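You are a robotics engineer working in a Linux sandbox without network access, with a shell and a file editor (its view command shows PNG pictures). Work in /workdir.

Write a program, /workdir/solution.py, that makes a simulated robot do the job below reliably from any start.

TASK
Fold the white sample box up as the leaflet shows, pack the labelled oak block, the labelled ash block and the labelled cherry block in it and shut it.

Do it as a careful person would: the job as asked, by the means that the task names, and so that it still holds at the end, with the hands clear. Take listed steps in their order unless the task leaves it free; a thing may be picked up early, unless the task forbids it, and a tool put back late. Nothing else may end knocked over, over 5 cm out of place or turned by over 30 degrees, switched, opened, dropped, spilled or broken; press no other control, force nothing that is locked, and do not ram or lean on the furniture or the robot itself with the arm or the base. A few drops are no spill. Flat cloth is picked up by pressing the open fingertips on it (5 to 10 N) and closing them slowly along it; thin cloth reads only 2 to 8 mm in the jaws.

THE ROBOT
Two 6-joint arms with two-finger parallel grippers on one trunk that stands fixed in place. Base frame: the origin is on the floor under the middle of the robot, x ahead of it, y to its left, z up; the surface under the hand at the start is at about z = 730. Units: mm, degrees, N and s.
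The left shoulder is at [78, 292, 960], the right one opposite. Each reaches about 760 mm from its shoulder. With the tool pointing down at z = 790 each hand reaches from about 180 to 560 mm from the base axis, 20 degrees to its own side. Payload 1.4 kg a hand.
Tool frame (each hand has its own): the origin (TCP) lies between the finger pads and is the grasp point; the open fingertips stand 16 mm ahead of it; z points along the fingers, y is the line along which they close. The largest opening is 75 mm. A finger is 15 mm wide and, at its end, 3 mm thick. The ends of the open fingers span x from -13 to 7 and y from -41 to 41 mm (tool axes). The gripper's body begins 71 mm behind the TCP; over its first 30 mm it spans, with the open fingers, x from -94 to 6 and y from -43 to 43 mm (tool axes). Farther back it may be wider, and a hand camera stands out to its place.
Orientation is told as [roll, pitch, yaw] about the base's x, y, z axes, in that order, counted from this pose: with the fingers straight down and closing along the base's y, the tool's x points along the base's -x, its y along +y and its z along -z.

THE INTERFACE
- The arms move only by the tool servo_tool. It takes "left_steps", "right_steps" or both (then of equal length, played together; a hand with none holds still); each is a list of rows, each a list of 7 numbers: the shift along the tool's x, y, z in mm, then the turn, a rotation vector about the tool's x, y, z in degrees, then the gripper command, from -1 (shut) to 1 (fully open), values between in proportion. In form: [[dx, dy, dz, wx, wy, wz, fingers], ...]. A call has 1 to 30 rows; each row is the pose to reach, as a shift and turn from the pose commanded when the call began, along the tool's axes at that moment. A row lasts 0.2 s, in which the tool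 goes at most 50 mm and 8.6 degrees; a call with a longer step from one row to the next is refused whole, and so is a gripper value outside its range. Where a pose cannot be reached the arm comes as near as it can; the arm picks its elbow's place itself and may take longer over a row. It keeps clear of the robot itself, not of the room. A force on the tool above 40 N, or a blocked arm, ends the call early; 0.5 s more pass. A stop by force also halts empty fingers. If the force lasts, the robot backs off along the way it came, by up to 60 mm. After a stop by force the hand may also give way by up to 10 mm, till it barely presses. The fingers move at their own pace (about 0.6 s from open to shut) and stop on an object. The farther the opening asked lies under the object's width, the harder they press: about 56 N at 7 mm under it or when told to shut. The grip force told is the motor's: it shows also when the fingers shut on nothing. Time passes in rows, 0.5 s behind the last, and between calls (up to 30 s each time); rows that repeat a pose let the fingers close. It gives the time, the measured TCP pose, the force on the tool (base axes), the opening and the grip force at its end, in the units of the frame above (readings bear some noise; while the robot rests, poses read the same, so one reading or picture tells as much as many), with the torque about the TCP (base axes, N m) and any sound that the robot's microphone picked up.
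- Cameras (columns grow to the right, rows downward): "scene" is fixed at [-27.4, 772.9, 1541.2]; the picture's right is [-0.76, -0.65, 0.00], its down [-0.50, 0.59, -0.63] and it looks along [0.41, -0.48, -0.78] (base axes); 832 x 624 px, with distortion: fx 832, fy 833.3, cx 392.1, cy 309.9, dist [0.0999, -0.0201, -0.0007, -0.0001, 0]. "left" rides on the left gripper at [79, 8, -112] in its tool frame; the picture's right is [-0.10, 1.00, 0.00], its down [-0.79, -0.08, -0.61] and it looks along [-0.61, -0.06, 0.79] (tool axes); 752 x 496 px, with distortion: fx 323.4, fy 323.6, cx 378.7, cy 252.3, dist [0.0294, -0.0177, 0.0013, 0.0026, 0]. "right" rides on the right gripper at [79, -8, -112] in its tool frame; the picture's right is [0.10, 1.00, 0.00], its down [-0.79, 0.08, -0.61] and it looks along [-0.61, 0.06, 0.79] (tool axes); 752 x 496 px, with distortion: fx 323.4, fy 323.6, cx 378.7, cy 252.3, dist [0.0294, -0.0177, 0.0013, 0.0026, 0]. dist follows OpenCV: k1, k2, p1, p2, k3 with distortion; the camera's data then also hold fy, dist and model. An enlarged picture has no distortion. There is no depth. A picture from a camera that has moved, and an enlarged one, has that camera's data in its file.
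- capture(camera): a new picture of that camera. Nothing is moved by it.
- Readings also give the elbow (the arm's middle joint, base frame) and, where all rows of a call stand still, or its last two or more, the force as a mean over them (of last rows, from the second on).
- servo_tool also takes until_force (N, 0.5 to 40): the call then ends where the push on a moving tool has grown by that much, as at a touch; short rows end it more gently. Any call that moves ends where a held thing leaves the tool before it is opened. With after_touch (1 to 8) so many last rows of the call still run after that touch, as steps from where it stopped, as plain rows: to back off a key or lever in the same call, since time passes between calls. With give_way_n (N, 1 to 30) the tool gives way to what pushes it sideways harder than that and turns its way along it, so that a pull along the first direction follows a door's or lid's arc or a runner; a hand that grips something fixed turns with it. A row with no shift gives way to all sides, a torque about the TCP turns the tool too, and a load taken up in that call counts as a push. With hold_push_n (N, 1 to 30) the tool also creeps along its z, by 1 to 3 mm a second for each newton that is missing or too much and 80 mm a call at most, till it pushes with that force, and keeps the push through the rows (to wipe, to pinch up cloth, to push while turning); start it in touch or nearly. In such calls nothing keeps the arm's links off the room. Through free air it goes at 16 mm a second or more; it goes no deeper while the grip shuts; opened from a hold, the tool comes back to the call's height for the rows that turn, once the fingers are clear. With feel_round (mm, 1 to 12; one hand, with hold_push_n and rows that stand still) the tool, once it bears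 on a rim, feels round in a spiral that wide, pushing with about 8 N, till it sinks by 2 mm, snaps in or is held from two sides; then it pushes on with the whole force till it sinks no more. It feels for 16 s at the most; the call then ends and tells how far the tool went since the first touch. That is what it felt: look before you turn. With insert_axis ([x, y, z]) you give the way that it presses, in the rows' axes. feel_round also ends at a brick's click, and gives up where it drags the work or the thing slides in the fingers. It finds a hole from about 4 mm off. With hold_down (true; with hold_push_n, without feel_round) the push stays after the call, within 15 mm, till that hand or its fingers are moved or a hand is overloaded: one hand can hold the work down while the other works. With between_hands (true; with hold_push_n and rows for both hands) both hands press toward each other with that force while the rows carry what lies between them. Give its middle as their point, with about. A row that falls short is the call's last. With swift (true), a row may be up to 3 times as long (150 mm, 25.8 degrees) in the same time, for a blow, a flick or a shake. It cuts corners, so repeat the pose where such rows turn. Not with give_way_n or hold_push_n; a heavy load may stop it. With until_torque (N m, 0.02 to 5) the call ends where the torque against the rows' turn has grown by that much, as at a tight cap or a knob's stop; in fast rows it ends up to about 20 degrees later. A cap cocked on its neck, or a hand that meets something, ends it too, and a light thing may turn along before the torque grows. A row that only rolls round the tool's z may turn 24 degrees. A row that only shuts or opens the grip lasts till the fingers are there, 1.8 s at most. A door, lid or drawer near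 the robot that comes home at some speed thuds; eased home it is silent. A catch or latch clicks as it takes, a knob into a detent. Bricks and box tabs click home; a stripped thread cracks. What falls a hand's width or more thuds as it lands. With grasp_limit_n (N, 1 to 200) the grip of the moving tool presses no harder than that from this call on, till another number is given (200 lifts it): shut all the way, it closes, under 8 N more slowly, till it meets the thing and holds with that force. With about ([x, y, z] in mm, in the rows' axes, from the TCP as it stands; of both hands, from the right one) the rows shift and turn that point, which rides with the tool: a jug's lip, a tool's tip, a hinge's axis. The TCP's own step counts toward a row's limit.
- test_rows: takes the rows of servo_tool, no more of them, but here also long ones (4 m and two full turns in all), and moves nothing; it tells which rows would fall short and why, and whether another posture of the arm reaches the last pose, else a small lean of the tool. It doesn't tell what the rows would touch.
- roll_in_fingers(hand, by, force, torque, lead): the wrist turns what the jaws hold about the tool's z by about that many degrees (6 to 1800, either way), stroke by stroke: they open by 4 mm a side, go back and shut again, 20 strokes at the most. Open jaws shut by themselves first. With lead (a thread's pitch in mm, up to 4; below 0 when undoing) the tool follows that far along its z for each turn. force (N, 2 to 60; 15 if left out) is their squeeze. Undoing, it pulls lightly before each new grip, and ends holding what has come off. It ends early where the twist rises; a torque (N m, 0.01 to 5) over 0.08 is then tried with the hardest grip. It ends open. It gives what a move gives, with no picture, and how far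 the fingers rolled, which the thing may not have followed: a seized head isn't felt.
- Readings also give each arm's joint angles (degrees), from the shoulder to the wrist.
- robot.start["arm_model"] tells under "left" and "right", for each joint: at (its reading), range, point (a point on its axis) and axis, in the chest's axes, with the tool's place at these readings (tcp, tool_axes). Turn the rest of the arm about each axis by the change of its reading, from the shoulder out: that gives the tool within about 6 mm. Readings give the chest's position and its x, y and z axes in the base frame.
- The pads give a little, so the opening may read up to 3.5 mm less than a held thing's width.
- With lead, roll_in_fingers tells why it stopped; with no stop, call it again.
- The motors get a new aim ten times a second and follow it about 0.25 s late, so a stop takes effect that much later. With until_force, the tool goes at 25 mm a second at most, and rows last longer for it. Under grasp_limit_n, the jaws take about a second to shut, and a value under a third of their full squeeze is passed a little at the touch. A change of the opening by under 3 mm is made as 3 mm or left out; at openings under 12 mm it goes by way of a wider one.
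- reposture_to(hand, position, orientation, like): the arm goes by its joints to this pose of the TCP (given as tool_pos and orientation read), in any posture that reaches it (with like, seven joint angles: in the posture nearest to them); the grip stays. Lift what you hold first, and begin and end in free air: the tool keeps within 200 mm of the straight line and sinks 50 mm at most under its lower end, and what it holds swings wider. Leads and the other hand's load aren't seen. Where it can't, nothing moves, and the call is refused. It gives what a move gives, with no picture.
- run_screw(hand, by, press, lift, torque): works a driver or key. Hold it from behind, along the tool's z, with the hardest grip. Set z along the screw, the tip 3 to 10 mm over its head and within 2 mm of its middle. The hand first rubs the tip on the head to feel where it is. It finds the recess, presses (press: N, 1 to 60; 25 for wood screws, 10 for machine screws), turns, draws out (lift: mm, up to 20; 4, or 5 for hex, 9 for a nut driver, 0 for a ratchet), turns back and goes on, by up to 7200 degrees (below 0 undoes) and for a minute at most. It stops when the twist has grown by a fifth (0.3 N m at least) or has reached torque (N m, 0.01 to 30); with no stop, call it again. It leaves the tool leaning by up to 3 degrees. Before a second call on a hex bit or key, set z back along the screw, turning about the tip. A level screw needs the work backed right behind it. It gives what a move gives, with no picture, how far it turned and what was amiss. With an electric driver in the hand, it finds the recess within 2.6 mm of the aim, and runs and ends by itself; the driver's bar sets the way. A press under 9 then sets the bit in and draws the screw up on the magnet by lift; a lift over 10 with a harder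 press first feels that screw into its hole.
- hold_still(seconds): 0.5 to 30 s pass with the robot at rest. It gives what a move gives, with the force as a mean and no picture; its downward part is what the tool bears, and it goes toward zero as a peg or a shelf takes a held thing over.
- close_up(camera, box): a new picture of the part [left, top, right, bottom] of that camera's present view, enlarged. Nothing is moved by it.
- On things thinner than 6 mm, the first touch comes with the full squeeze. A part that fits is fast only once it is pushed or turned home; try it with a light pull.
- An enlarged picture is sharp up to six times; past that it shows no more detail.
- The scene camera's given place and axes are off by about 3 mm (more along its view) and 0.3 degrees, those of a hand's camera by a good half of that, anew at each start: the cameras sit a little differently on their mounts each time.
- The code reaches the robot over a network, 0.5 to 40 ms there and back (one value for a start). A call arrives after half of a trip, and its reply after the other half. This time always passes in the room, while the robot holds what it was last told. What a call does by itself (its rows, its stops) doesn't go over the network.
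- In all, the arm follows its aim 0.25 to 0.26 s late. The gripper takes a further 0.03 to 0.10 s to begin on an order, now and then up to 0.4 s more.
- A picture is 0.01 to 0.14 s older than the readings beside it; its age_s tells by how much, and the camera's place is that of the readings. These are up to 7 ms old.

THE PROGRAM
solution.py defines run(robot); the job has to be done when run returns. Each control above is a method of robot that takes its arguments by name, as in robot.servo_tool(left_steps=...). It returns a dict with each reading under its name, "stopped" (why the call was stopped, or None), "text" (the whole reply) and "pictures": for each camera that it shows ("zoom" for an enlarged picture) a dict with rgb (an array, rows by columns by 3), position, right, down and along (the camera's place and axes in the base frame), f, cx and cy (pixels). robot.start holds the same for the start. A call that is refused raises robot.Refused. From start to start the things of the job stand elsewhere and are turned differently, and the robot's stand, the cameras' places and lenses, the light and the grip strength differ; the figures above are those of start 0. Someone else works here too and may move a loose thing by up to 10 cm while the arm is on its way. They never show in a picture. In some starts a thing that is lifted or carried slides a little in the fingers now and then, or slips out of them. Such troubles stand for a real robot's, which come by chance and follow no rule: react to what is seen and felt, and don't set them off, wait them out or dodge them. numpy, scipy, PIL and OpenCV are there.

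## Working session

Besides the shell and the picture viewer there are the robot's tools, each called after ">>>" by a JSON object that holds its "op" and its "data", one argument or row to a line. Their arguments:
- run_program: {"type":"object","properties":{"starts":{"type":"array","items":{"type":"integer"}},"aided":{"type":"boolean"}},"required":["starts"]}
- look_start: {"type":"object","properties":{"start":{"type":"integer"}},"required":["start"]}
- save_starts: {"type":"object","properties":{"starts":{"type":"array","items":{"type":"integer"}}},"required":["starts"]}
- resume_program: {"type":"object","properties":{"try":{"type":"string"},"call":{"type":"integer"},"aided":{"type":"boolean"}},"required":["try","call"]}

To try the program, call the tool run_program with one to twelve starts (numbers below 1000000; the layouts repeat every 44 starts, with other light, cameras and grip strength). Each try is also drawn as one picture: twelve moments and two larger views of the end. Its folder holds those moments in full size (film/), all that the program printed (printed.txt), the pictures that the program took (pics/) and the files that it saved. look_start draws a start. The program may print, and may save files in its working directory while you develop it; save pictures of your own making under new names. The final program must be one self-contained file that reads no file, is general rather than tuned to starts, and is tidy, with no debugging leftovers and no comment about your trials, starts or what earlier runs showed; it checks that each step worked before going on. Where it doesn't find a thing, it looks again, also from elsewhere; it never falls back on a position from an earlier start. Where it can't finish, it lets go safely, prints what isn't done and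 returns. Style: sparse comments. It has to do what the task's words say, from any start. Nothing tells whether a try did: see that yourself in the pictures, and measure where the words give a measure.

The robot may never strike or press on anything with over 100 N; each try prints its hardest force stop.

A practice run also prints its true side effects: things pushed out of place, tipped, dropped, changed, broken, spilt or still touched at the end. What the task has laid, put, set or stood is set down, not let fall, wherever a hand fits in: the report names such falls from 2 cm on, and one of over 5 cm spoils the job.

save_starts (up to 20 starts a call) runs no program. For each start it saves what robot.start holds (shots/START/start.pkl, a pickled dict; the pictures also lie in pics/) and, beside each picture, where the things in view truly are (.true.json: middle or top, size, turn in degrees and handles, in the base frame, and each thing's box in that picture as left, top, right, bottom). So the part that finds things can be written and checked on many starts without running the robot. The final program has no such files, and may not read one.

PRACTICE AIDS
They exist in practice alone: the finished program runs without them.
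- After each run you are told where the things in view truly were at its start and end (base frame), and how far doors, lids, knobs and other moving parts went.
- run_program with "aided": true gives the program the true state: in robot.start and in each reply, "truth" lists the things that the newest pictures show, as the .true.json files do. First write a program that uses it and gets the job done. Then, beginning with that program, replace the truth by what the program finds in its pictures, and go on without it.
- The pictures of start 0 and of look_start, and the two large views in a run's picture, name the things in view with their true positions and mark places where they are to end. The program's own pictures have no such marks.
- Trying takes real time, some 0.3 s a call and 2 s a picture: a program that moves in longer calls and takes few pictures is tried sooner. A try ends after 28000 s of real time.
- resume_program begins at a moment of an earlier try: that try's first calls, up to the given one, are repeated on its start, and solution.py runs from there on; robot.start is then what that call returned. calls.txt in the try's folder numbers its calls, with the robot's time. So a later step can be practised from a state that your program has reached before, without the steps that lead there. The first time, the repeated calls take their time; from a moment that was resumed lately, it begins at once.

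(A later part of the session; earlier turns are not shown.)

```bash
cd /workdir; python tools/pushstats.py 098; echo; awk '/== packing/{on=1} on' runs/098_start81/log.txt | grep -v "^-- ck\|-- ck" | cut -c1-210 | head -70
```

```text
098_start44     -36.0] [366 122  -9] w60/60 | ov 113  sq 107 w113/104 (4,-14,5) in 143 w122/105 (9,-17,5) lo 147 (9,-15,6) pr 147  en 169 (9,-14,6)
098_start45     -36.0] [359 101  -8] w58/57 | ov 115  sq 111 w111/103 (1,-12,5) in 150 w112/103 (1,-13,5) lo 150 (0,-14,5) pr 150  en 172 (0,-14,5)
098_start46     -36.0] [410  53 -16] w60/60 | ov 113  sq 108 w113/105 (2,-11,5) in 143 w120/105 (7,-15,5) lo 144 (6,-12,7) pr 145  en 169 (6,-12,7)
098_start47     -36.0] [379 107  -6] w60/55 | ov 112  sq 107 w126/103 (4,-7,4) in 144 w125/107 (5,-11,2) lo 145 (6,-9,3) pr 146  en 170 (0,-6,4)
098_start48     -24.0] [350 129 -12] w60/60 | ov 115  sq 110 w110/107 (0,-16,3) in 153 w110/108 (0,-18,2) lo 153 (0,-17,1) pr 153  en 176 (-5,-8,7)
098_start50     -36.0] [364 127 -10] w59/56 | ov 112  sq 104 w125/101 (8,-14,5) in 140 w121/106 (9,-18,4) lo 143 (8,-16,5) pr 144  en 169 (7,-15,5)
098_start57     -36.0] [394  44 -17] w59/60 | ov 111  sq 105 w118/105 (4,-16,4) in 144 w122/104 (7,-18,5) lo 144 (9,-17,6) pr 144  en 170 (9,-17,6)
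098_start59     -36.0] [366  55 -16] w57/59 | ov 112  sq 106 w118/103 (6,-13,6) in 143 w122/101 (9,-15,7) lo 143 (9,-14,8) pr 143  en 169 (8,-14,8)
098_start62     -36.0] [378  57 -16] w60/51 | ov 113  sq 106 w112/99 (5,-15,6) in 140 w117/103 (12,-17,6) lo 146 (7,-17,7) pr 147  en 170 (7,-17,7)
098_start95     -36.0] [376  48 -17] w60/58 | ov 112  sq 106 w119/102 (4,-16,5) in 142 w121/103 (5,-19,5) lo 143 (7,-16,6) pr 143  en 168 (7,-17,6)
098_start96     -36.0] [335 143 -18] w60/56 | ov 110  sq 104 w122/101 (12,-12,6) in 138 w120/105 (12,-16,5) lo 142 (9,-12,5) pr 143  en 171 (8,-8,7)
844 == packing the blocks t1421 cpu177 wall2207
844    searched 118 11 (array([390.,  75.]), -18)
844   carry left side+ (0, 1, 0) 27 1.0
850   glance p260 [ 0.8 -1.2 -0.6] sup 81 0.97
853    wall g 2.3 52.5 
865 check p263 t1459 sup 567 0.83 err [-10.4  -7.8  -1.3] side+~87.0+-0.0 side-~90.0+-0.0 |  box(400, 85, -16, 0) 
865 DO Put  right [1.0, 24.0] score 11 at [390.  77. -17.]
868   blocks p264
871   blocks p265 cherry cherry [-19.4  -5.9   0. ] -2 m2 ; oak oak [-22.4   0.7   0. ] -2 m2 ; ash ash [-20.1  -2.5   0. ] -2 m2 ;
871 pack 0 3 ash 38 u 53 [ 0.4  0.  -0.9] [-0.1  0.  11. ]
875   blocks p266 ash ash [-20.3  -4.4   0. ] -2 m2 ; oak oak [-22.3  -1.8   0. ] -2 m3 ; cherry cherry [-19.7  -7.    0. ] -5 m4 ;
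880    touch right 3.7 -2.2
882    held 41.0 36.7
886    label [4.  0.  0.8] 35.0
886    slide p267 [-1.2 -3.8 -0. ] [441.5  63.7 812.8] {'name': 'labelled ash block', 'centre': [453.0, 68.0, 814.0], 'size': [110.0, 42.0, 18.0], 'yaw': -106.0, 'tilt': 1, 'foot_top_z': [804.0, 824.0]}
899 check p270 t1515 sup 752 0.83 err [-10.   -7.6  -1.4]  |  
902   blocks p271 ash ash [-10.2  -9.4  -1.5] -2 m3 ;
905   blocks p272 cherry cherry [-18.3  -7.2   0. ] -1 m2 ; ash ash [-12.5  -8.8  -1.5] -2 m4 ;
908   blocks p273 ash ash [ -6.  -13.7  -1.5] -2 m3 ;
911   blocks p274 cherry cherry [-19.8  -8.5   0. ] -3 m2 ; oak oak [-22.2  -1.3   0. ] -2 m2 ; ash ash [-11.3  -8.1  -1.5] -2 m3 ;
911 pack 1 2 cherry 40 u -53 [ 0.2  0.  -1. ] [ 3.5  0.  10.6]
915   blocks p275 cherry cherry [-19.6  -6.5   0. ] -2 m2 ;
920    touch right -0.6 -2.8
922    held 41.0 36.7
926    label [2.  0.  1.5] 44.0
926    slide p276 [-0.6 -1.9 -0. ] [340.6  95.8 812.4] {'name': 'labelled cherry block', 'centre': [352.0, 98.0, 814.0], 'size': [110.0, 42.0, 18.0], 'yaw': -106.0, 'tilt': 0, 'foot_top_z': [805.0, 823.0]}
937 check p279 t1580 sup 740 0.79 err [-9.6 -8.2 -1.4]  |  
940   blocks p280 cherry cherry [-10.9  -5.4  -1.5] -2 m3 ; ash ash [-11.1 -10.   -1.5] -2 m3 ;
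943   blocks p281 oak oak [-21.5   0.3   0. ] -2 m2 ;
943 pack 2 1 oak -6 u 1 [ 0.7  0.  -0.7] [-32.2   0.    9.4]
943   relay -99 False
943    hook 1 0 [ 0.  0. -1.] [-1. -0.  0.] [40.  25.5 -2. ] [-61.9  -3.1  -0. ]
946    down [-0.2  0.   0.3]
950   !! ch, approached as far as the arm can: row 1 (row 1: the arm would meet the robot's body; short by 8.0 mm and 0.0 degrees)
950 TROUBLE the right arm was stopped
951    peek p282 
960 check p285 t1611 sup 728 0.79 err [-9.9 -8.  -1.3]  |  
963   blocks p286 cherry cherry [-8.7 -5.  -1.5] -2 m2 ; ash ash [-9.3 -9.4 -1.5] -2 m3 ;
966   blocks p287 oak oak [-20.5   1.4   0. ] -2 m3 ;
966 pack 2 1 oak -20 u 3 [ 0.2  0.  -1. ] [28.5  0.  10.6]
966   relay -99 False
966    hook 0 0 [ 0.  0. -1.] [-1. -0.  0.] [-39.5  25.5  -2. ] [-61.9   4.3  -0. ]
970    down [ 0.1 -0.1  0.4]
978    drawn [ 0.1 -0.4  0.2] [-0.6  0.5 -1.9]
984 check p290 t1642 sup 724 0.79 err [-9.9 -8.  -1.3]  |  
987   blocks p291 cherry cherry [-8.9 -5.1 -1.5] -2 m3 ; ash ash [-9.2 -9.5 -1.5] -2 m3 ;
990   blocks p292
993   blocks p293 cherry cherry [-4.9 -8.5 -1.5] -2 m2 ; ash ash [ -5.3 -12.4  -1.5] -1 m3 ;
997   blocks p294 cherry cherry [-13.5  -2.1  -1.5] -2 m2 ; ash ash [-13.3  -6.1  -1.5] -2 m3 ;
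1000   blocks p295 cherry cherry [-14.5 -10.4  -1.5] -1 m7 ; ash ash [-15.5 -13.4  -1.5] -1 m8 ;
1003   blocks p296 ash ash [-11.7  -5.4  -1.5] -1 m3 ; cherry cherry [-11.8  -1.5  -1.5] -2 m3 ;
1006   blocks p297 cherry cherry [ -8.2 -12.3  -1.5] -2 m2 ; ash ash [ -7.3 -14.   -1.5] -1 m3 ;
1009   blocks p298 ash ash [-10.5  -8.   -1.5] -1 m3 ; cherry cherry [-10.7  -3.7  -1.5] -2 m3 ;
1012   blocks p299 cherry cherry [-8.1 -4.8 -1.5] -2 m3 ; ash ash [-8.8 -8.9 -1.5] -2 m4 ;
1015   blocks p300 cherry cherry [-4.3 -9.  -1.5] -2 m3 ; ash ash [ -4.1 -13.3  -1.5] -2 m4 ;
1019   blocks p301 cherry cherry [-9.6 -6.5 -1.5] -2 m3 ; ash ash [ -9.9 -10.5  -1.5] -1 m3 ;
1022   blocks p302
1025   blocks p303 ash ash [-11.5  -5.4  -1.5] -1 m3 ; cherry cherry [-11.2  -1.7  -1.5] -2 m3 ;
1028   blocks p304 cherry cherry [ -8.2 -11.9  -1.5] -1 m2 ; ash ash [ -7.2 -13.9  -1.5] -1 m3 ;
1031   blocks p305 cherry cherry [-10.2  -3.9  -1.5] -2 m2 ; ash ash [-10.3  -7.9  -1.5] -1 m3 ;
1034   blocks p306 cherry cherry [-8.5 -5.2 -1.5] -2 m3 ; ash ash [-9.3 -9.4 -1.5] -1 m3 ;
1037   blocks p307 cherry cherry [-4.2 -8.8 -1.5] -2 m3 ; ash ash [ -4.1 -13.2  -1.5] -2 m3 ;
1041   blocks p308 ash ash [ -9.9 -10.6  -1.5] -1 m3 ; cherry cherry [-10.8 -10.1  -1.5] -2 m11 ;
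1044   blocks p309
1047   blocks p310 ash ash [-11.4  -5.5  -1.5] -1 m3 ; cherry cherry [-11.7  -1.7  -1.5] -2 m3 ;
1050   blocks p311 cherry cherry [ -7.9 -11.8  -1.5] -1 m2 ; ash ash [ -6.9 -13.8  -1.5] -1 m3 ;
1053   blocks p312 ash ash [-10.4  -7.6  -1.5] -1 m3 ; cherry cherry [-10.4  -3.7  -1.5] -2 m3 ;
1056   blocks p313 cherry cherry [-8.1 -5.5 -1.5] -2 m3 ; ash ash [-8.8 -9.6 -1.5] -2 m3 ;
1059   blocks p314 cherry cherry [-4.2 -8.8 -1.5] -2 m3 ; ash ash [ -4.  -13.3  -1.5] -2 m3 ;
1063   blocks p315 cherry cherry [-9.7 -6.9 -1.5] -2 m3 ; ash ash [-10.3 -11.   -1.5] -2 m3 ;
```

View /workdir/runs/098_start81/film.png

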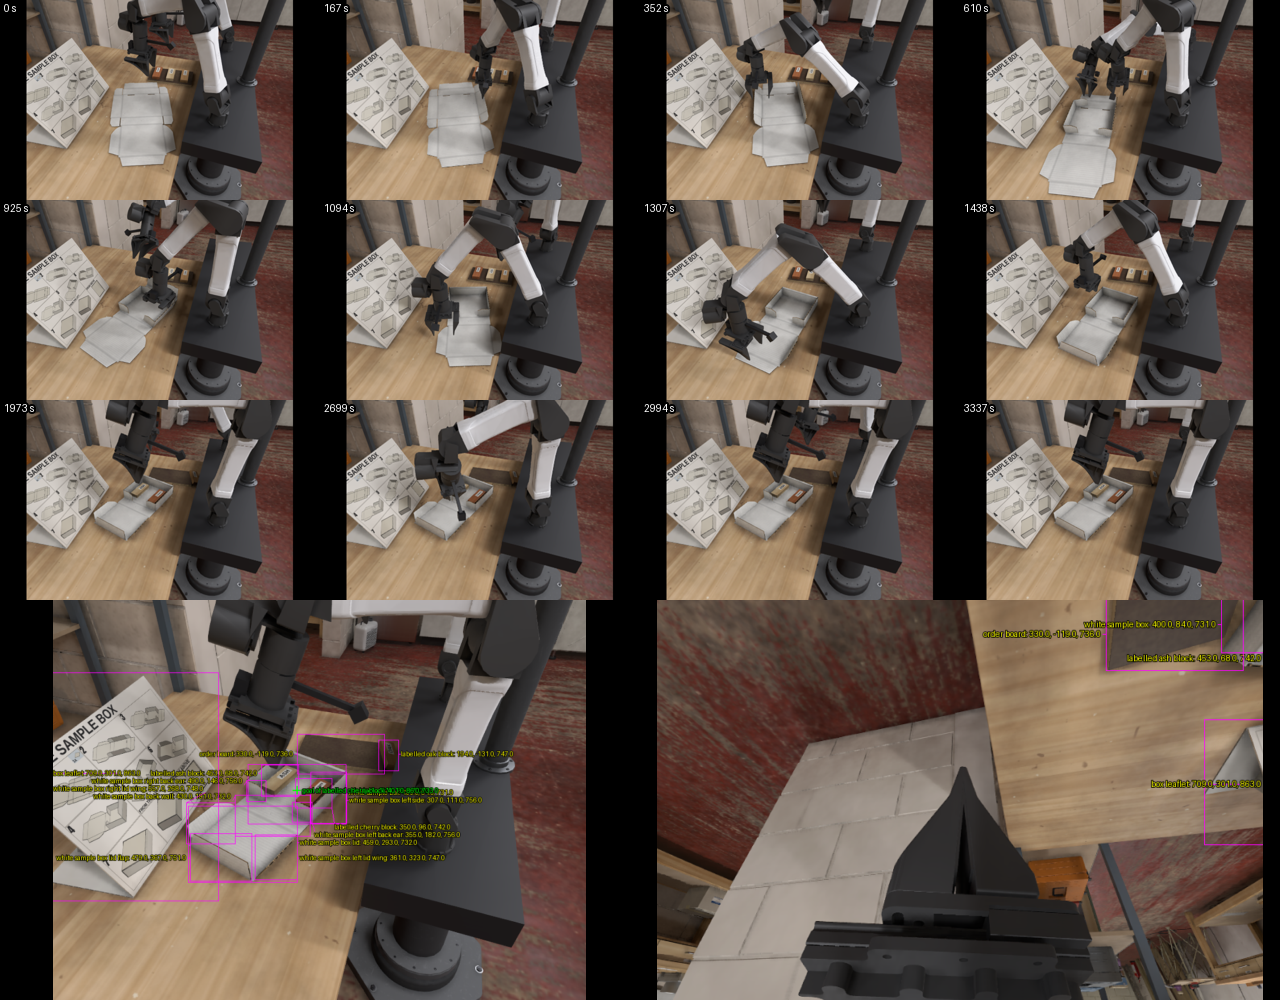

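```bash
cd /workdir; wc -l src/*.py; cat src/pack.py
```

```text
   205 src/cell.py
   360 src/core.py
    94 src/dbg.py
    94 src/dev0.py
    39 src/dev1.py
    91 src/find.py
   644 src/fold.py
   276 src/lid.py
    40 src/main.py
    80 src/model.py
   241 src/pack.py
   375 src/place.py
   191 src/plan.py
   366 src/see.py
  3096 total

# ---------------------------------------------------------------- packing

PLACES = (53.0, -53.0, 0.0)
GRASP_HEIGHT = 2.5
HOOK_DEPTH = 11.0
PALM = vec(9, 0, -58)  # the gripper's edge, behind which its camera sees nothing


def block_grasp(flip, lean, along=0.0):
    """The tool's pose in the block's axes: jaws across it, leaning along it."""
    return placed((along, 0, GRASP_HEIGHT - BLOCK[2] / 2), leaning(90 - 90 * flip, flip * lean), sole(flip * lean))


def place_of(u):
    return flat_pose(u, 2, 90, CARD + BLOCK[2] / 2)


class Put(Work):
    """Stands for setting the blocks down in the box."""

    def __init__(self, cell, arm, flip, lean):
        super().__init__(cell, arm, flip, lean)
        self.grasp = block_grasp(flip, lean)

    def outline(self):
        return [lifted(Aim(place_of(u) @ self.grasp, opening=46.0), height) for u in PLACES[:2] for height in (40, 75)]


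def ferry(start, end, count=7):
    """Level poses from above one place of a block to above another."""
    turn, heights = wrap(yaw_of(end) - yaw_of(start)), np.linspace(start[2, 3] + 60, end[2, 3] + 72, count)
    return [flat_pose(*blend(start, end, share)[:2, 3], yaw_of(start) + turn * share, max(height, TABLE + 84))
            for share, height in zip(np.linspace(0, 1, count), heights)]


def plan_ferry(cell, arm, block, goal):
    """The best way to take the block to the goal: its room, the block's poses on the way, and the grasp."""
    options, card, dice = [], cell.card(), np.random.default_rng(cell.failures.total())
    for start in (block.pose, block.pose @ flat_pose(0, 0, 180, 0)):
        way = np.array([start, *ferry(start, goal), goal])
        for flip, lean, along in product((1, -1), range(-48, 49, 12), (0, -25, 25)):
            grasp = block_grasp(flip, lean, along)
            poses = way @ grasp
            # An arm that is all but stretched out shakes.
            margin = min(room(cell, arm, poses, 60.0, at_block=True).min(), arm.kin.shape(poses)[1].min() - 9)
            if margin > 0:
                margin = min(margin, 2 * apart(balls(arm, poses, 46.0), card).min() + 20)
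            merit = 16 + capped(margin) - abs(lean) / 5 - abs(along) / 4 + dice.uniform(0, 5 * cell.failures.total())
            options.append((margin - 3 if margin < 3 else merit, way, grasp))
    return max(options, key=lambda option: option[0])


def sight_block(cell, arm, block):
    """Where the block lies as seen from the hand that hovers over it."""
    cell.wait()
    seen = blocks_in(cell, cell.look(arm.hand), block.pose[:3, 3], 90)
    label = apply(block.pose, (LABEL_PLACE, 0, 0))
    for other in seen:
        if np.linalg.norm(apply(other.pose, (LABEL_PLACE, 0, 0)) - label) < 22:
            turn = wrap(yaw_of(other.pose) - yaw_of(block.pose), 180)
            if abs(turn) < 8:
                return T(p=apply(other.pose, (LABEL_PLACE, 0, 0)) - label) @ about(label, UP * turn)
    raise Trouble('a block has moved')


def slide_in_jaws(view, held):
    """How far the block has got along its length from the place `held` in the tool's axes, going by its label's rim."""
    pose, rim = view.carrier @ held, gathered(edges_of(mirrored([(25, -9), (25, 9)]), spacing=3))
    shifts = np.array(list(product(range(-60, 61, 2), (-2, -1, 0, 1, 2), np.arange(-6, 6.1, 0.75))))
    points = apply(pose, rim.points * (1, 1, 0) + (LABEL_PLACE, 0, BLOCK[2] / 2) + shifts[:, None])
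    pixels, normals = view.spots(points, rim.along @ pose[:3, :3].T)[:2]
    logs = np.log(cv2.GaussianBlur(view.rgb.astype(np.float32), (0, 0), 1.0) + 25)
    inner, outer = (cv2.remap(logs[..., 2] - logs[..., 0], np.float32(pixels + side * normals), None, cv2.INTER_LINEAR)
                    for side in (1.5, -1.5))
    seen = (pixels[..., 1] > 4) & (pixels[..., 1] < view.project(apply(view.carrier, PALM))[0][1])
    scores = (np.clip((inner - outer) / 0.15 - 0.3, -0.3, 1) * seen).sum(1) - np.abs(shifts[:, 0]) / 20
    note('   label', shifts[scores.argmax()], scores.max().round())  #D
    return shifts[scores.argmax(), 0] * pose[:3, 0]


class Hand(Work):
    """Handles a block; its aims are in base axes."""

    def frame(self):
        return T(p=UP * self.arm.floor)

    def holding(self):
        return abs(self.arm.read('opening') - BLOCK[1]) < 5

    def set_down(self, aim):
        self.stand(aim, 4)
        self.arm.laden, loose = False, aim._replace(opening=self.arm.read('opening') + 8)
        self.go(aim)
        self.go(loose, hold=2)
        self.go(lifted(loose, 75), step=12)


def pack_block(cell, arm, block, way, grasp):
    hand, pick = Hand(cell, arm), Aim(way[0] @ grasp, opening=66.0)
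    bring(cell, arm, lifted(pick, 60), *[Aim(pose @ grasp, opening=66.0) for pose in way])
    pick = moved(sight_block(cell, arm, block), pick)
    hand.go(lifted(pick, 22), ease=True)
    arm.settle()
    hand.touch(lifted(pick, -GRASP_HEIGHT), 6)
    hand.go(pick, step=3, hold=1)
    arm.grip(0.0, hold=2, grasp_limit_n=40)
    note('   held', arm.read('opening'), arm.read('grasp_force'))  #D
    if not hand.holding():
        raise Trouble('the block is not in the jaws')
    pick, arm.laden = pick._replace(opening=0.0), True
    *over, put = [Aim(pose @ grasp, opening=0.0) for pose in way[1:]]
    try:
        hand.go(lifted(pick, 20), *over, ease=True)
        arm.settle()
        if not hand.holding():
            raise Trouble('the block has slipped out')
        cell.wait()
        slide = slide_in_jaws(cell.look(arm.hand), inv(way[0] @ grasp) @ block.pose)
        note('   slide p%d' % SPY.pic, slide, (arm.pose() @ inv(way[0] @ grasp) @ block.pose)[:3, 3], SPY.blocks.get(block.name))  #D
        if np.linalg.norm(slide) > 12:
            put = moved(T(p=-slide), put)
            if apart(balls(arm, put.pose[None], 46.0), cell.card()).min() < -10:
                raise Trouble('the block is held too far off its middle')
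            hand.go(lifted(put, 72), ease=True)
        hand.set_down(put)
    except Trouble:
        if arm.laden and hand.holding():
            hand.go(Aim(raised(arm.pose(), 85)), over[0])
            hand.set_down(pick)
        raise


def plan_relay(cell, arm, block, goal):
    """The best way to a free place on the table, from where a new grasp takes the block to the goal."""
    options, card = [(-99.0, None, None)], cell.card(above=-9)
    for y, x in product(range(-40, -350, -60), (400, 340, 460)):
        place = flat_pose(x, y, yaw_of(goal), TABLE + BLOCK[2] / 2)
        corners = apply(place, [(u, v, 0) for u in (-55, 0, 55) for v in (-45, 45)])
        margins = [outside(apply(inv(frame), corners), low, high).min() for frame, low, high in cell.obstacles.values()]
        if min(*margins, cdist(corners, card).min() - 30, corners[:, 0].min() - cell.table_edge) > 20:
            score, way, grasp = plan_ferry(cell, arm, block, place)
            if score > 0 and options[-1][0] < 30:
                options.append((min(score, plan_ferry(cell, arm, block._replace(pose=place), goal)[0]), way, grasp))
    return max(options, key=lambda option: option[0])


def plan_hook(cell, arm, block, others):
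    """The best place for the fingertips behind the nearer half of the block's far side, and the way from there."""
    frame = max((block.pose, block.pose @ flat_pose(0, 0, 180, 0)),
                key=lambda pose: pose[:3, 1] @ (pose[:3, 3] - arm.kin.points[0]))
    way, options, outward = -62 * frame[:3, 1], [], frame[:3, 0] @ unit(frame[:3, 3] - arm.kin.points[0])
    for u, heading, lean, spin in product((-40, -28, 28, 40), range(30, 151, 15), range(0, 61, 5), (0, -25, 25, -50, 50)):
        behind = rv(UP * heading) @ (HOOK_DEPTH * sin(lean) / cos(lean), 0, 0) + (u, BLOCK[1] / 2 + 10, BLOCK[2] / 2 - HOOK_DEPTH)
        merit = -lean / 6 - abs(heading - 90) / 15 - abs(spin) / 10 - abs(u) / 10 - u * outward / 4
        options.append((merit, frame @ placed(behind, leaning(heading, lean) @ rv(UP * spin), sole(lean))))
    merits, starts = map(np.array, zip(*options))
    board, margins = cell.obstacles['board'][0], []
    for shift in (30 * UP, NONE, way / 2, way, way + 30 * UP):
        poses = T(p=shift) @ starts
        centres = balls(arm, poses, 0.0)
        margins += [room(cell, arm, poses, 0.0, at_block=True), arm.kin.shape(poses)[1] - 9, apart(centres, cell.card())]
        for pose, size in [(board, BOARD * (1, 1, 2)), *((other.pose, BLOCK) for other in others)]:
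            margins.append(np.delete(outside(apply(inv(pose), centres), -size / 2, size / 2) - RADII, TIPS, 1).min(1) * 2 + 4)
    margin = np.min(margins, 0)
    best = np.argmax(merits + np.minimum(margin, 12) + 4 * np.minimum(margin, 3))
    note('   hook', round(margin[best]), np.argmin(margins, 0)[best] % (len(margins) // 5), starts[best][:3, 2], starts[best][:3, 0], apply(inv(frame) @ starts[best], sole(9)), way)  #D
    return Aim(starts[best], NONE, sole(9), 0.0), way


def hook_block(cell, arm, block, others):
    """Draws one end of a block that lies too far to be grasped nearer."""
    hand, (aim, way) = Hand(cell, arm), plan_hook(cell, arm, block, others)
    bring(cell, arm, lifted(aim, 30), aim, moved(T(p=way), aim))
    hand.go(lifted(aim, 18), step=15, ease=True)
    arm.settle()
    hand.go(aim, step=4)
    note('   down', hand.where(aim.at) - apply(aim.pose, aim.at))  #D
    stroke = [moved(T(p=way * share), aim) for share in np.linspace(0.1, 1, 8)]
    hand.follow(*stroke)
    note('   drawn', hand.where(aim.at) - apply(stroke[-1].pose, aim.at), arm.force)  #D
    hand.go(lifted(stroke[-1], 30), step=8)


def take_stock(cell):
    """The blocks in the box and those elsewhere; looks farther afield till all are found."""
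    box, board = cell.box[:3, 3], cell.obstacles['board'][0][:3, 3]
    left, right = cell.arms.values()
    blocks, earlier = [], []
    for arm, spot, radius in [(right, box, 90), (right, board, 130), (left, box, 90), (right, (box + board) / 2, 130),
                              (right, board, 200), (right, box, 90), (left, apply(cell.box, (0, 150, 0)), 200)]:
        other = cell.other(arm)
        if apart(bulk(other), spot + np.outer((50, 150, 250), UP)) < 110:
            park(cell, other)
        blocks = distinct(blocks + scout(cell, arm, spot + 20 * UP, earlier[2:], radius))
        earlier.append(arm.q)
        if len(blocks) >= len(BLOCKS):
            break
    inside = [np.abs(apply(inv(cell.box), block.pose[:3, 3])[:2]).max() < 75 for block in blocks]
    return [b for b, x in zip(blocks, inside) if x], [b for b, x in zip(blocks, inside) if not x]


def free_place(cell, packed):
    """Where across the box the next block goes: in the middle of the widest gap, or at its outer end."""
    spans = sorted((u.min(), u.max()) for block in packed
                   for u in [apply(inv(cell.box) @ block.pose, [(x, y, 0) for x in (-55, 55) for y in (-21, 21)])[:, 0]])
    ends = [-85.0, *np.ravel(spans), 85.0]
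    low, high = max(zip(ends[::2], ends[1::2]), key=lambda pair: pair[1] - pair[0])
    return PLACES[0] if high == 85 and low < 24 else PLACES[1] if low == -85 and high > -24 else (low + high) / 2, high - low


def pack(cell):
    arm = cell.arms['right']
    packing = Job(cell, [Put(cell, arm, flip, lean) for flip in (1, -1) for lean in (12, 24)])
    cell.failures.clear()
    arrange(cell, Both(packing, Both(lifting(cell), Shutting(cell))), 6.0)
    for _ in range(16):
        checkpoint(cell)  #D
        packed, loose = take_stock(cell)
        if len(packed) >= len(BLOCKS):
            return
        if not loose:
            continue
        u, width = free_place(cell, packed)
        if width < BLOCK[1] + 8:
            block = max(packed, key=lambda block: abs(wrap(yaw_of(inv(cell.box) @ block.pose) - 90, 180))
                        + np.abs(apply(inv(cell.box), block.pose[:3, 3])[0] - PLACES).min())
            loose, (u, width) = [block], free_place(cell, [other for other in packed if other is not block])
        loose.sort(key=lambda block: list(BLOCKS).index(block.name))
        goal = cell.box @ place_of(u)
        plans = [(block, *plan_ferry(cell, arm, block, goal)) for block in loose]
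        block, score, way, grasp = max(plans, key=lambda plan: min(plan[1], 18))
        note('pack', len(packed), len(loose), block.name, round(score), 'u %.0f' % u, grasp[:3, 2], grasp[:3, 3])  #D
        if score < 0:
            score, way, grasp = plan_relay(cell, arm, block, goal)
            note('  relay', round(score), score > 0 and way[-1][:3, 3])  #D
        if score >= 0:
            cell.failures[block.name] += not attempt(cell, lambda: pack_block(cell, arm, block, way, grasp))
        else:
            attempt(cell, lambda: hook_block(cell, arm, block, [other for other in loose if other is not block]))
    raise Trouble('%d of the blocks are in the box' % len(packed))
```

```bash
cd /workdir; cat src/plan.py; cat tools/env.py; cat /tmp/sc.py 2>/dev/null | head -50
```

```text
# ---------------------------------------------------------------- keeping clear

# Balls in tool axes (x, y, z, radius); a finger's y counts outward from its pad.
FINGER = np.array([(1.5, 1, 10, 6), (-3, 3, -3, 9), (-3, 4, -20, 11), (-22, 4, -14, 9), (-5, 9, -42, 14),
                   (-42, 7, -36, 13), (-30, 12, -56, 15), (-66, 10, -52, 13), (-89, 14, -64, 15), (-44, 12, -74, 15),
                   (-3, 15, -57, 13)])
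HOUSING = np.array([(x, y, -75, 22) for x in (-10, -44, -78) for y in (-24, 24)]
                   + [(-44, 0, z, 33) for z in (-112, -145, -175)]
                   + [(5, 0, -122, 13), (32, 0, -122, 12), (58, 0, -122, 12), (87, 0, -123, 19)])
HAND = np.r_[FINGER, FINGER * vec(1, -1, 1, 1), HOUSING][:, :3]
SPREAD = np.outer(np.repeat([0.5, -0.5, 0], [len(FINGER), len(FINGER), len(HOUSING)]), [0, 1, 0])
RADII = np.r_[FINGER[:, 3], FINGER[:, 3], HOUSING[:, 3], 34, 36, 36, 44, 42, 42, 42, 42, 46, 42, 42]
BERTH = RADII + np.r_[np.zeros(len(HAND) + 3), 0, 8, 16, 26, 36, 45, 45, 45]  # what the other arm has to keep off
TIPS = [0, 1, len(FINGER), len(FINGER) + 1]
PLATFORM = vec(-300, -440, 795), vec(175, 440, 868)
MAST = vec(-30, 0, 950), vec(-30, 0, 1125)  # the robot keeps its arms 30 mm off this line


def balls(arm, poses, opening):
    """Centres of the balls that cover the arm, for each pose."""
    own = HAND + np.multiply.outer(opening, SPREAD)
    shoulder, elbow, knuckle, wrist, across = arm.kin.shape(poses)[2]
    links = ([wrist + 74 * across, (2 * wrist + knuckle) / 3 + 66 * across, (2 * wrist + knuckle) / 3 - 10 * across]
             + [knuckle + (elbow - knuckle) * k for k in np.linspace(0, 1, 6)]
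             + [elbow + (shoulder - elbow) * k for k in (0.25, 0.5)])
    return np.concatenate([own @ poses[:, :3, :3].transpose(0, 2, 1) + poses[:, None, :3, 3], np.stack(links, 1)], 1)


def outside(points, low, high):
    d = np.maximum(low - points, points - high)
    return np.linalg.norm(np.maximum(d, 0), axis=-1) + np.minimum(d.max(-1), 0)


def apart(centres, points):
    """For each set of balls, its distance from the points."""
    return (cdist(centres.reshape(-1, 3), points).min(1).reshape(len(centres), -1) - RADII).min(1)


def between(centres, others):
    """For each set of balls, its distance from all sets of the other arm."""
    distances = cdist(centres.reshape(-1, 3), others.reshape(-1, 3)) - np.tile(BERTH, len(others))
    return (distances.min(1).reshape(len(centres), -1) - BERTH).min(1)


def bulk(arm, q=None):
    """The arm's balls in that posture, or as it stands."""
    return balls(arm, arm.kin.pose((arm.q if q is None else q) + arm.offset)[None], arm.opening)


def body_room(arm, centres):
    """How far the balls are from the robot's body, and the hand from its own shoulder and upper arm."""
    hand, shoulder = centres[:, :len(HAND)], arm.kin.points[0] * (1, 1, 0)
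    own = np.concatenate([centres[:, -2:], np.broadcast_to(shoulder + np.outer((890, 960), UP), (len(centres), 2, 3))], 1)
    near = np.linalg.norm(hand[:, :, None] - own[:, None], axis=-1) - RADII[:len(HAND), None] - (42, 42, 58, 70)
    body = np.minimum(outside(centres, *PLATFORM), outside(centres, *MAST) - 30) - RADII
    return np.minimum(body.min(1), near.min((1, 2)))


def room(cell, arm, poses, opening, at_block=False):
    """For each pose, how far the arm is from its limits and from the fixed things."""
    centres = balls(arm, poses, opening)
    margins = [2 * arm.kin.inverse(poses)[1], body_room(arm, centres),
               np.delete(centres[..., 2] - RADII - TABLE, TIPS, 1).min(1) * 3]
    if not at_block:
        # A finger that came down on card beyond the table's edge would tip the box off.
        margins.append(np.maximum(centres[:, TIPS, 0] - cell.table_edge - 15, 4 * (centres[:, TIPS, 2] - TABLE - 23)).min(1))
    for name, (frame, low, high) in cell.obstacles.items():
        if not (at_block and name == 'board'):
            margins.append((outside(apply(inv(frame), centres), low, high) - RADII).min(1))
    return np.min(margins, 0)


def loaded(cell, arm, aims):
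    """Room for the stacked aims and for the poses commanded to exert their forces, and how far those lead."""
    q = arm.kin.inverse(aims.pose)[0] - arm.offset
    led = arm.kin.pose(q + arm.kin.torques(q, aims.force, aims.at) / STIFFNESS)
    centres = balls(arm, led, aims.opening)
    margin = np.min([room(cell, arm, aims.pose, aims.opening), 4 * arm.kin.inverse(led)[1] + 4, body_room(arm, centres)], 0)
    return margin, centres, np.linalg.norm(led[:, :3, 3] - aims.pose[:, :3, 3], axis=1)


def backed(pose, distance):
    return pose @ T(p=-UP * distance)


def raised(pose, height):
    return T(p=UP * max(0.0, TABLE + height - apply(pose, TIP)[2])) @ pose


def way_room(cell, arm, stops, others):
    """The least room on a way that goes by the joints from stop to stop."""
    q = np.concatenate([np.linspace(a, b, int(np.abs(b - a).max() / 3) + 2)[1:] for a, b in zip(stops, stops[1:])])
    poses = arm.kin.pose(q + arm.offset)
    centres = balls(arm, poses, arm.opening)
    return min(room(cell, arm, poses, arm.opening).min(), apart(centres, cell.card()).min(),
               centres[:, TIPS, 2].min() - TABLE - 12, between(centres, others).min() - 8)


def posture(arm, pose):
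    (q,), (slack,) = arm.kin.inverse(pose[None])
    return q - arm.offset if slack > -1 else None


def route(cell, arm, start, end, others):
    """The shortest way between two postures that is clear, and by how much it has less room than its ends allow."""
    here, there = arm.kin.pose(np.array([start, end]) + arm.offset)
    ways, dice = [[start, end]], np.random.default_rng(cell.failures.total())
    for height in (90, 140, 200):
        for stops in ((raised(here, height), raised(there, height)), (backed(here, height - 50), backed(there, height - 50))):
            ways.append([start, *(q for q in (posture(arm, pose) for pose in stops) if q is not None), end])
    for i in range(120):
        way = ways[1 + i % 6]
        middle = (way[1] + way[-2] + arm.rest * i / 60) / (2 + i / 60) + dice.normal(0, 8 + i / 6, 6)
        if np.all(np.abs(middle - arm.kin.limits.mean(1)) < np.ptp(arm.kin.limits, axis=1) / 2 - 4):
            ways.append([start, way[1], middle, way[-2], end])
    enough = min(16.0, way_room(cell, arm, [end, end], others) - 2, way_room(cell, arm, [start, start], others) - 2)
    margins = []
    for i, way in enumerate(ways):
        margins.append(way_room(cell, arm, way, others))
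        if max(margins) >= enough - i / 25:
            break
    best = int(np.argmax(margins))
    return ways[best][1:], enough - margins[best] if margins[best] > min(enough - 5, 0) else np.inf


def convoy(cell, *orders):
    """Each order lists the arms that move in turn, with their postures; plays the first order that is clear."""
    options = []
    for order in orders:
        at, legs, lack = {arm: arm.q for arm in cell.arms.values()}, [], 0.0
        for arm, end in order:
            if end is None:
                raise NoWay('a pose is out of reach')
            others = bulk(cell.other(arm), at[cell.other(arm)])
            if between(bulk(arm, end), others)[0] < 0:
                lack = np.inf
            if lack < np.inf and np.abs(end - at[arm]).max() > 0.2:
                stops, short = route(cell, arm, at[arm], end, others)
                at[arm], legs, lack = end, legs + [(arm, stops)], max(lack, short)
        options.append((lack, legs))
        if lack < 5:
            break
    lack, legs = min(options, key=lambda option: option[0])
    if lack == np.inf:
        raise NoWay('there is no clear way')
    for arm, stops in legs:
        if arm.adrift:
            arm.anchor()
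        arm.swing(*stops)


def travel(cell, arm, pose):
    convoy(cell, [(arm, posture(arm, pose))])


def retreat(cell, arm, distance):
    """Draws the hand back and up, by the line that has most room; it leans on the way if it must."""
    here, others, options = arm.goal(), bulk(cell.other(arm)), []
    across = unit(np.cross(here[:3, 3] - arm.kin.points[0], UP))
    for lean, upward in product((0, 20, -20), (0.5, 0.0, 1.0)):
        way = unit(upward * UP - (1 - upward) * here[:3, 2]) * distance
        poses = np.array([T(p=way * share) @ about(apply(here, TIP), across * lean * share) @ here
                          for share in np.linspace(0, 1, 9)])
        margin = np.minimum(room(cell, arm, poses, arm.opening), between(balls(arm, poses, arm.opening), others) - 4)
        count = np.argmax(np.r_[margin < min(margin[0], 2) - 1, True])
        options.append((count - abs(lean) / 15, poses[count - 1]))
    arm.move(Aim(max(options, key=lambda option: option[0])[1]), step=15)


def park(cell, arm):
    other = cell.other(arm)
    convoy(cell, [(arm, arm.rest)], [(other, other.rest), (arm, arm.rest)])


def bring(cell, arm, aim, *later):
    """To the aim, with the other arm sent to rest if it is in the way there or at the later aims."""
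    arm.opening = aim.opening
    other, aims = cell.other(arm), stacked([aim, *later])
    centres = np.r_[balls(arm, aims.pose, aims.opening), loaded(cell, arm, aims)[1]]
    go, yields = (arm, posture(arm, aim.pose)), (other, other.rest)
    orders = [go], [yields, go], [(arm, arm.rest), yields, go]
    convoy(cell, *orders[int(between(centres, bulk(other)).min() < 30):])


def bring_both(cell, arm, aim, others_aim):
    other = cell.other(arm)
    arm.opening, other.opening = aim.opening, others_aim.opening
    one, two = (arm, posture(arm, aim.pose)), (other, posture(other, others_aim.pose))
    rests = (other, other.rest), (arm, arm.rest)
    convoy(cell, [one, two], [two, one], [rests[0], one, two], [rests[1], two, one], [*rests, two, one], [*rests[::-1], one, two])
# offline planning helpers: exec(open('tools/env.py').read()); c=cell_for(layout)
import pickle,os,sys,time
os.chdir('/tmp'); exec(open('/workdir/solution.py').read()); LOG=sys.stdout; LAY=pickle.load(open('/workdir/layouts.pkl','rb'))
def cell_for(i,free=False):
    class R: start=pickle.load(open(f'/workdir/shots/{i}/start.pkl','rb'))
    c=Cell(R()); L=LAY[i]; E=L['edge']; c.box=L['box']; c.table_edge=E[0,3]+(E[1,3]-150)*np.tan(np.radians(yaw_of(E)))
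    c.obstacles={} if free else {'leaflet':leaflet_block(L['leaflet']),'board':(L['board'],vec(-70,-125,-12),vec(70,125,30))}
    return c
exec(open('/workdir/tools/env.py').read())
import types
for run,n in (('097_start51',1254),('097_start52',1086),('092_start37',973)):
    old=pickle.load(open(f'/workdir/runs/{run}/ck.pkl','rb')); st=pickle.loads(old['ck'][n])
    c=Cell(types.SimpleNamespace(start=old['start'])); vars(c).update(st['cell'])
    for h,a in c.arms.items(): vars(a).update(st['arms'][h])
    job=Shutting(c); out=[]
    for p in [(*c.box[:2,3],yaw_of(c.box)),(423,46,-17),(353,129,-7),(364,100,-18),(382,118,-9),(445,55,-15),(344,149,-10),(400,45,-18),(322,153,-7)]:
        ch=job.rate(flat_pose(*p)); out.append('%.0f(%s)'%(ch.score,ch.work and ch.work.poke.lean))
    print(run,*out)
```

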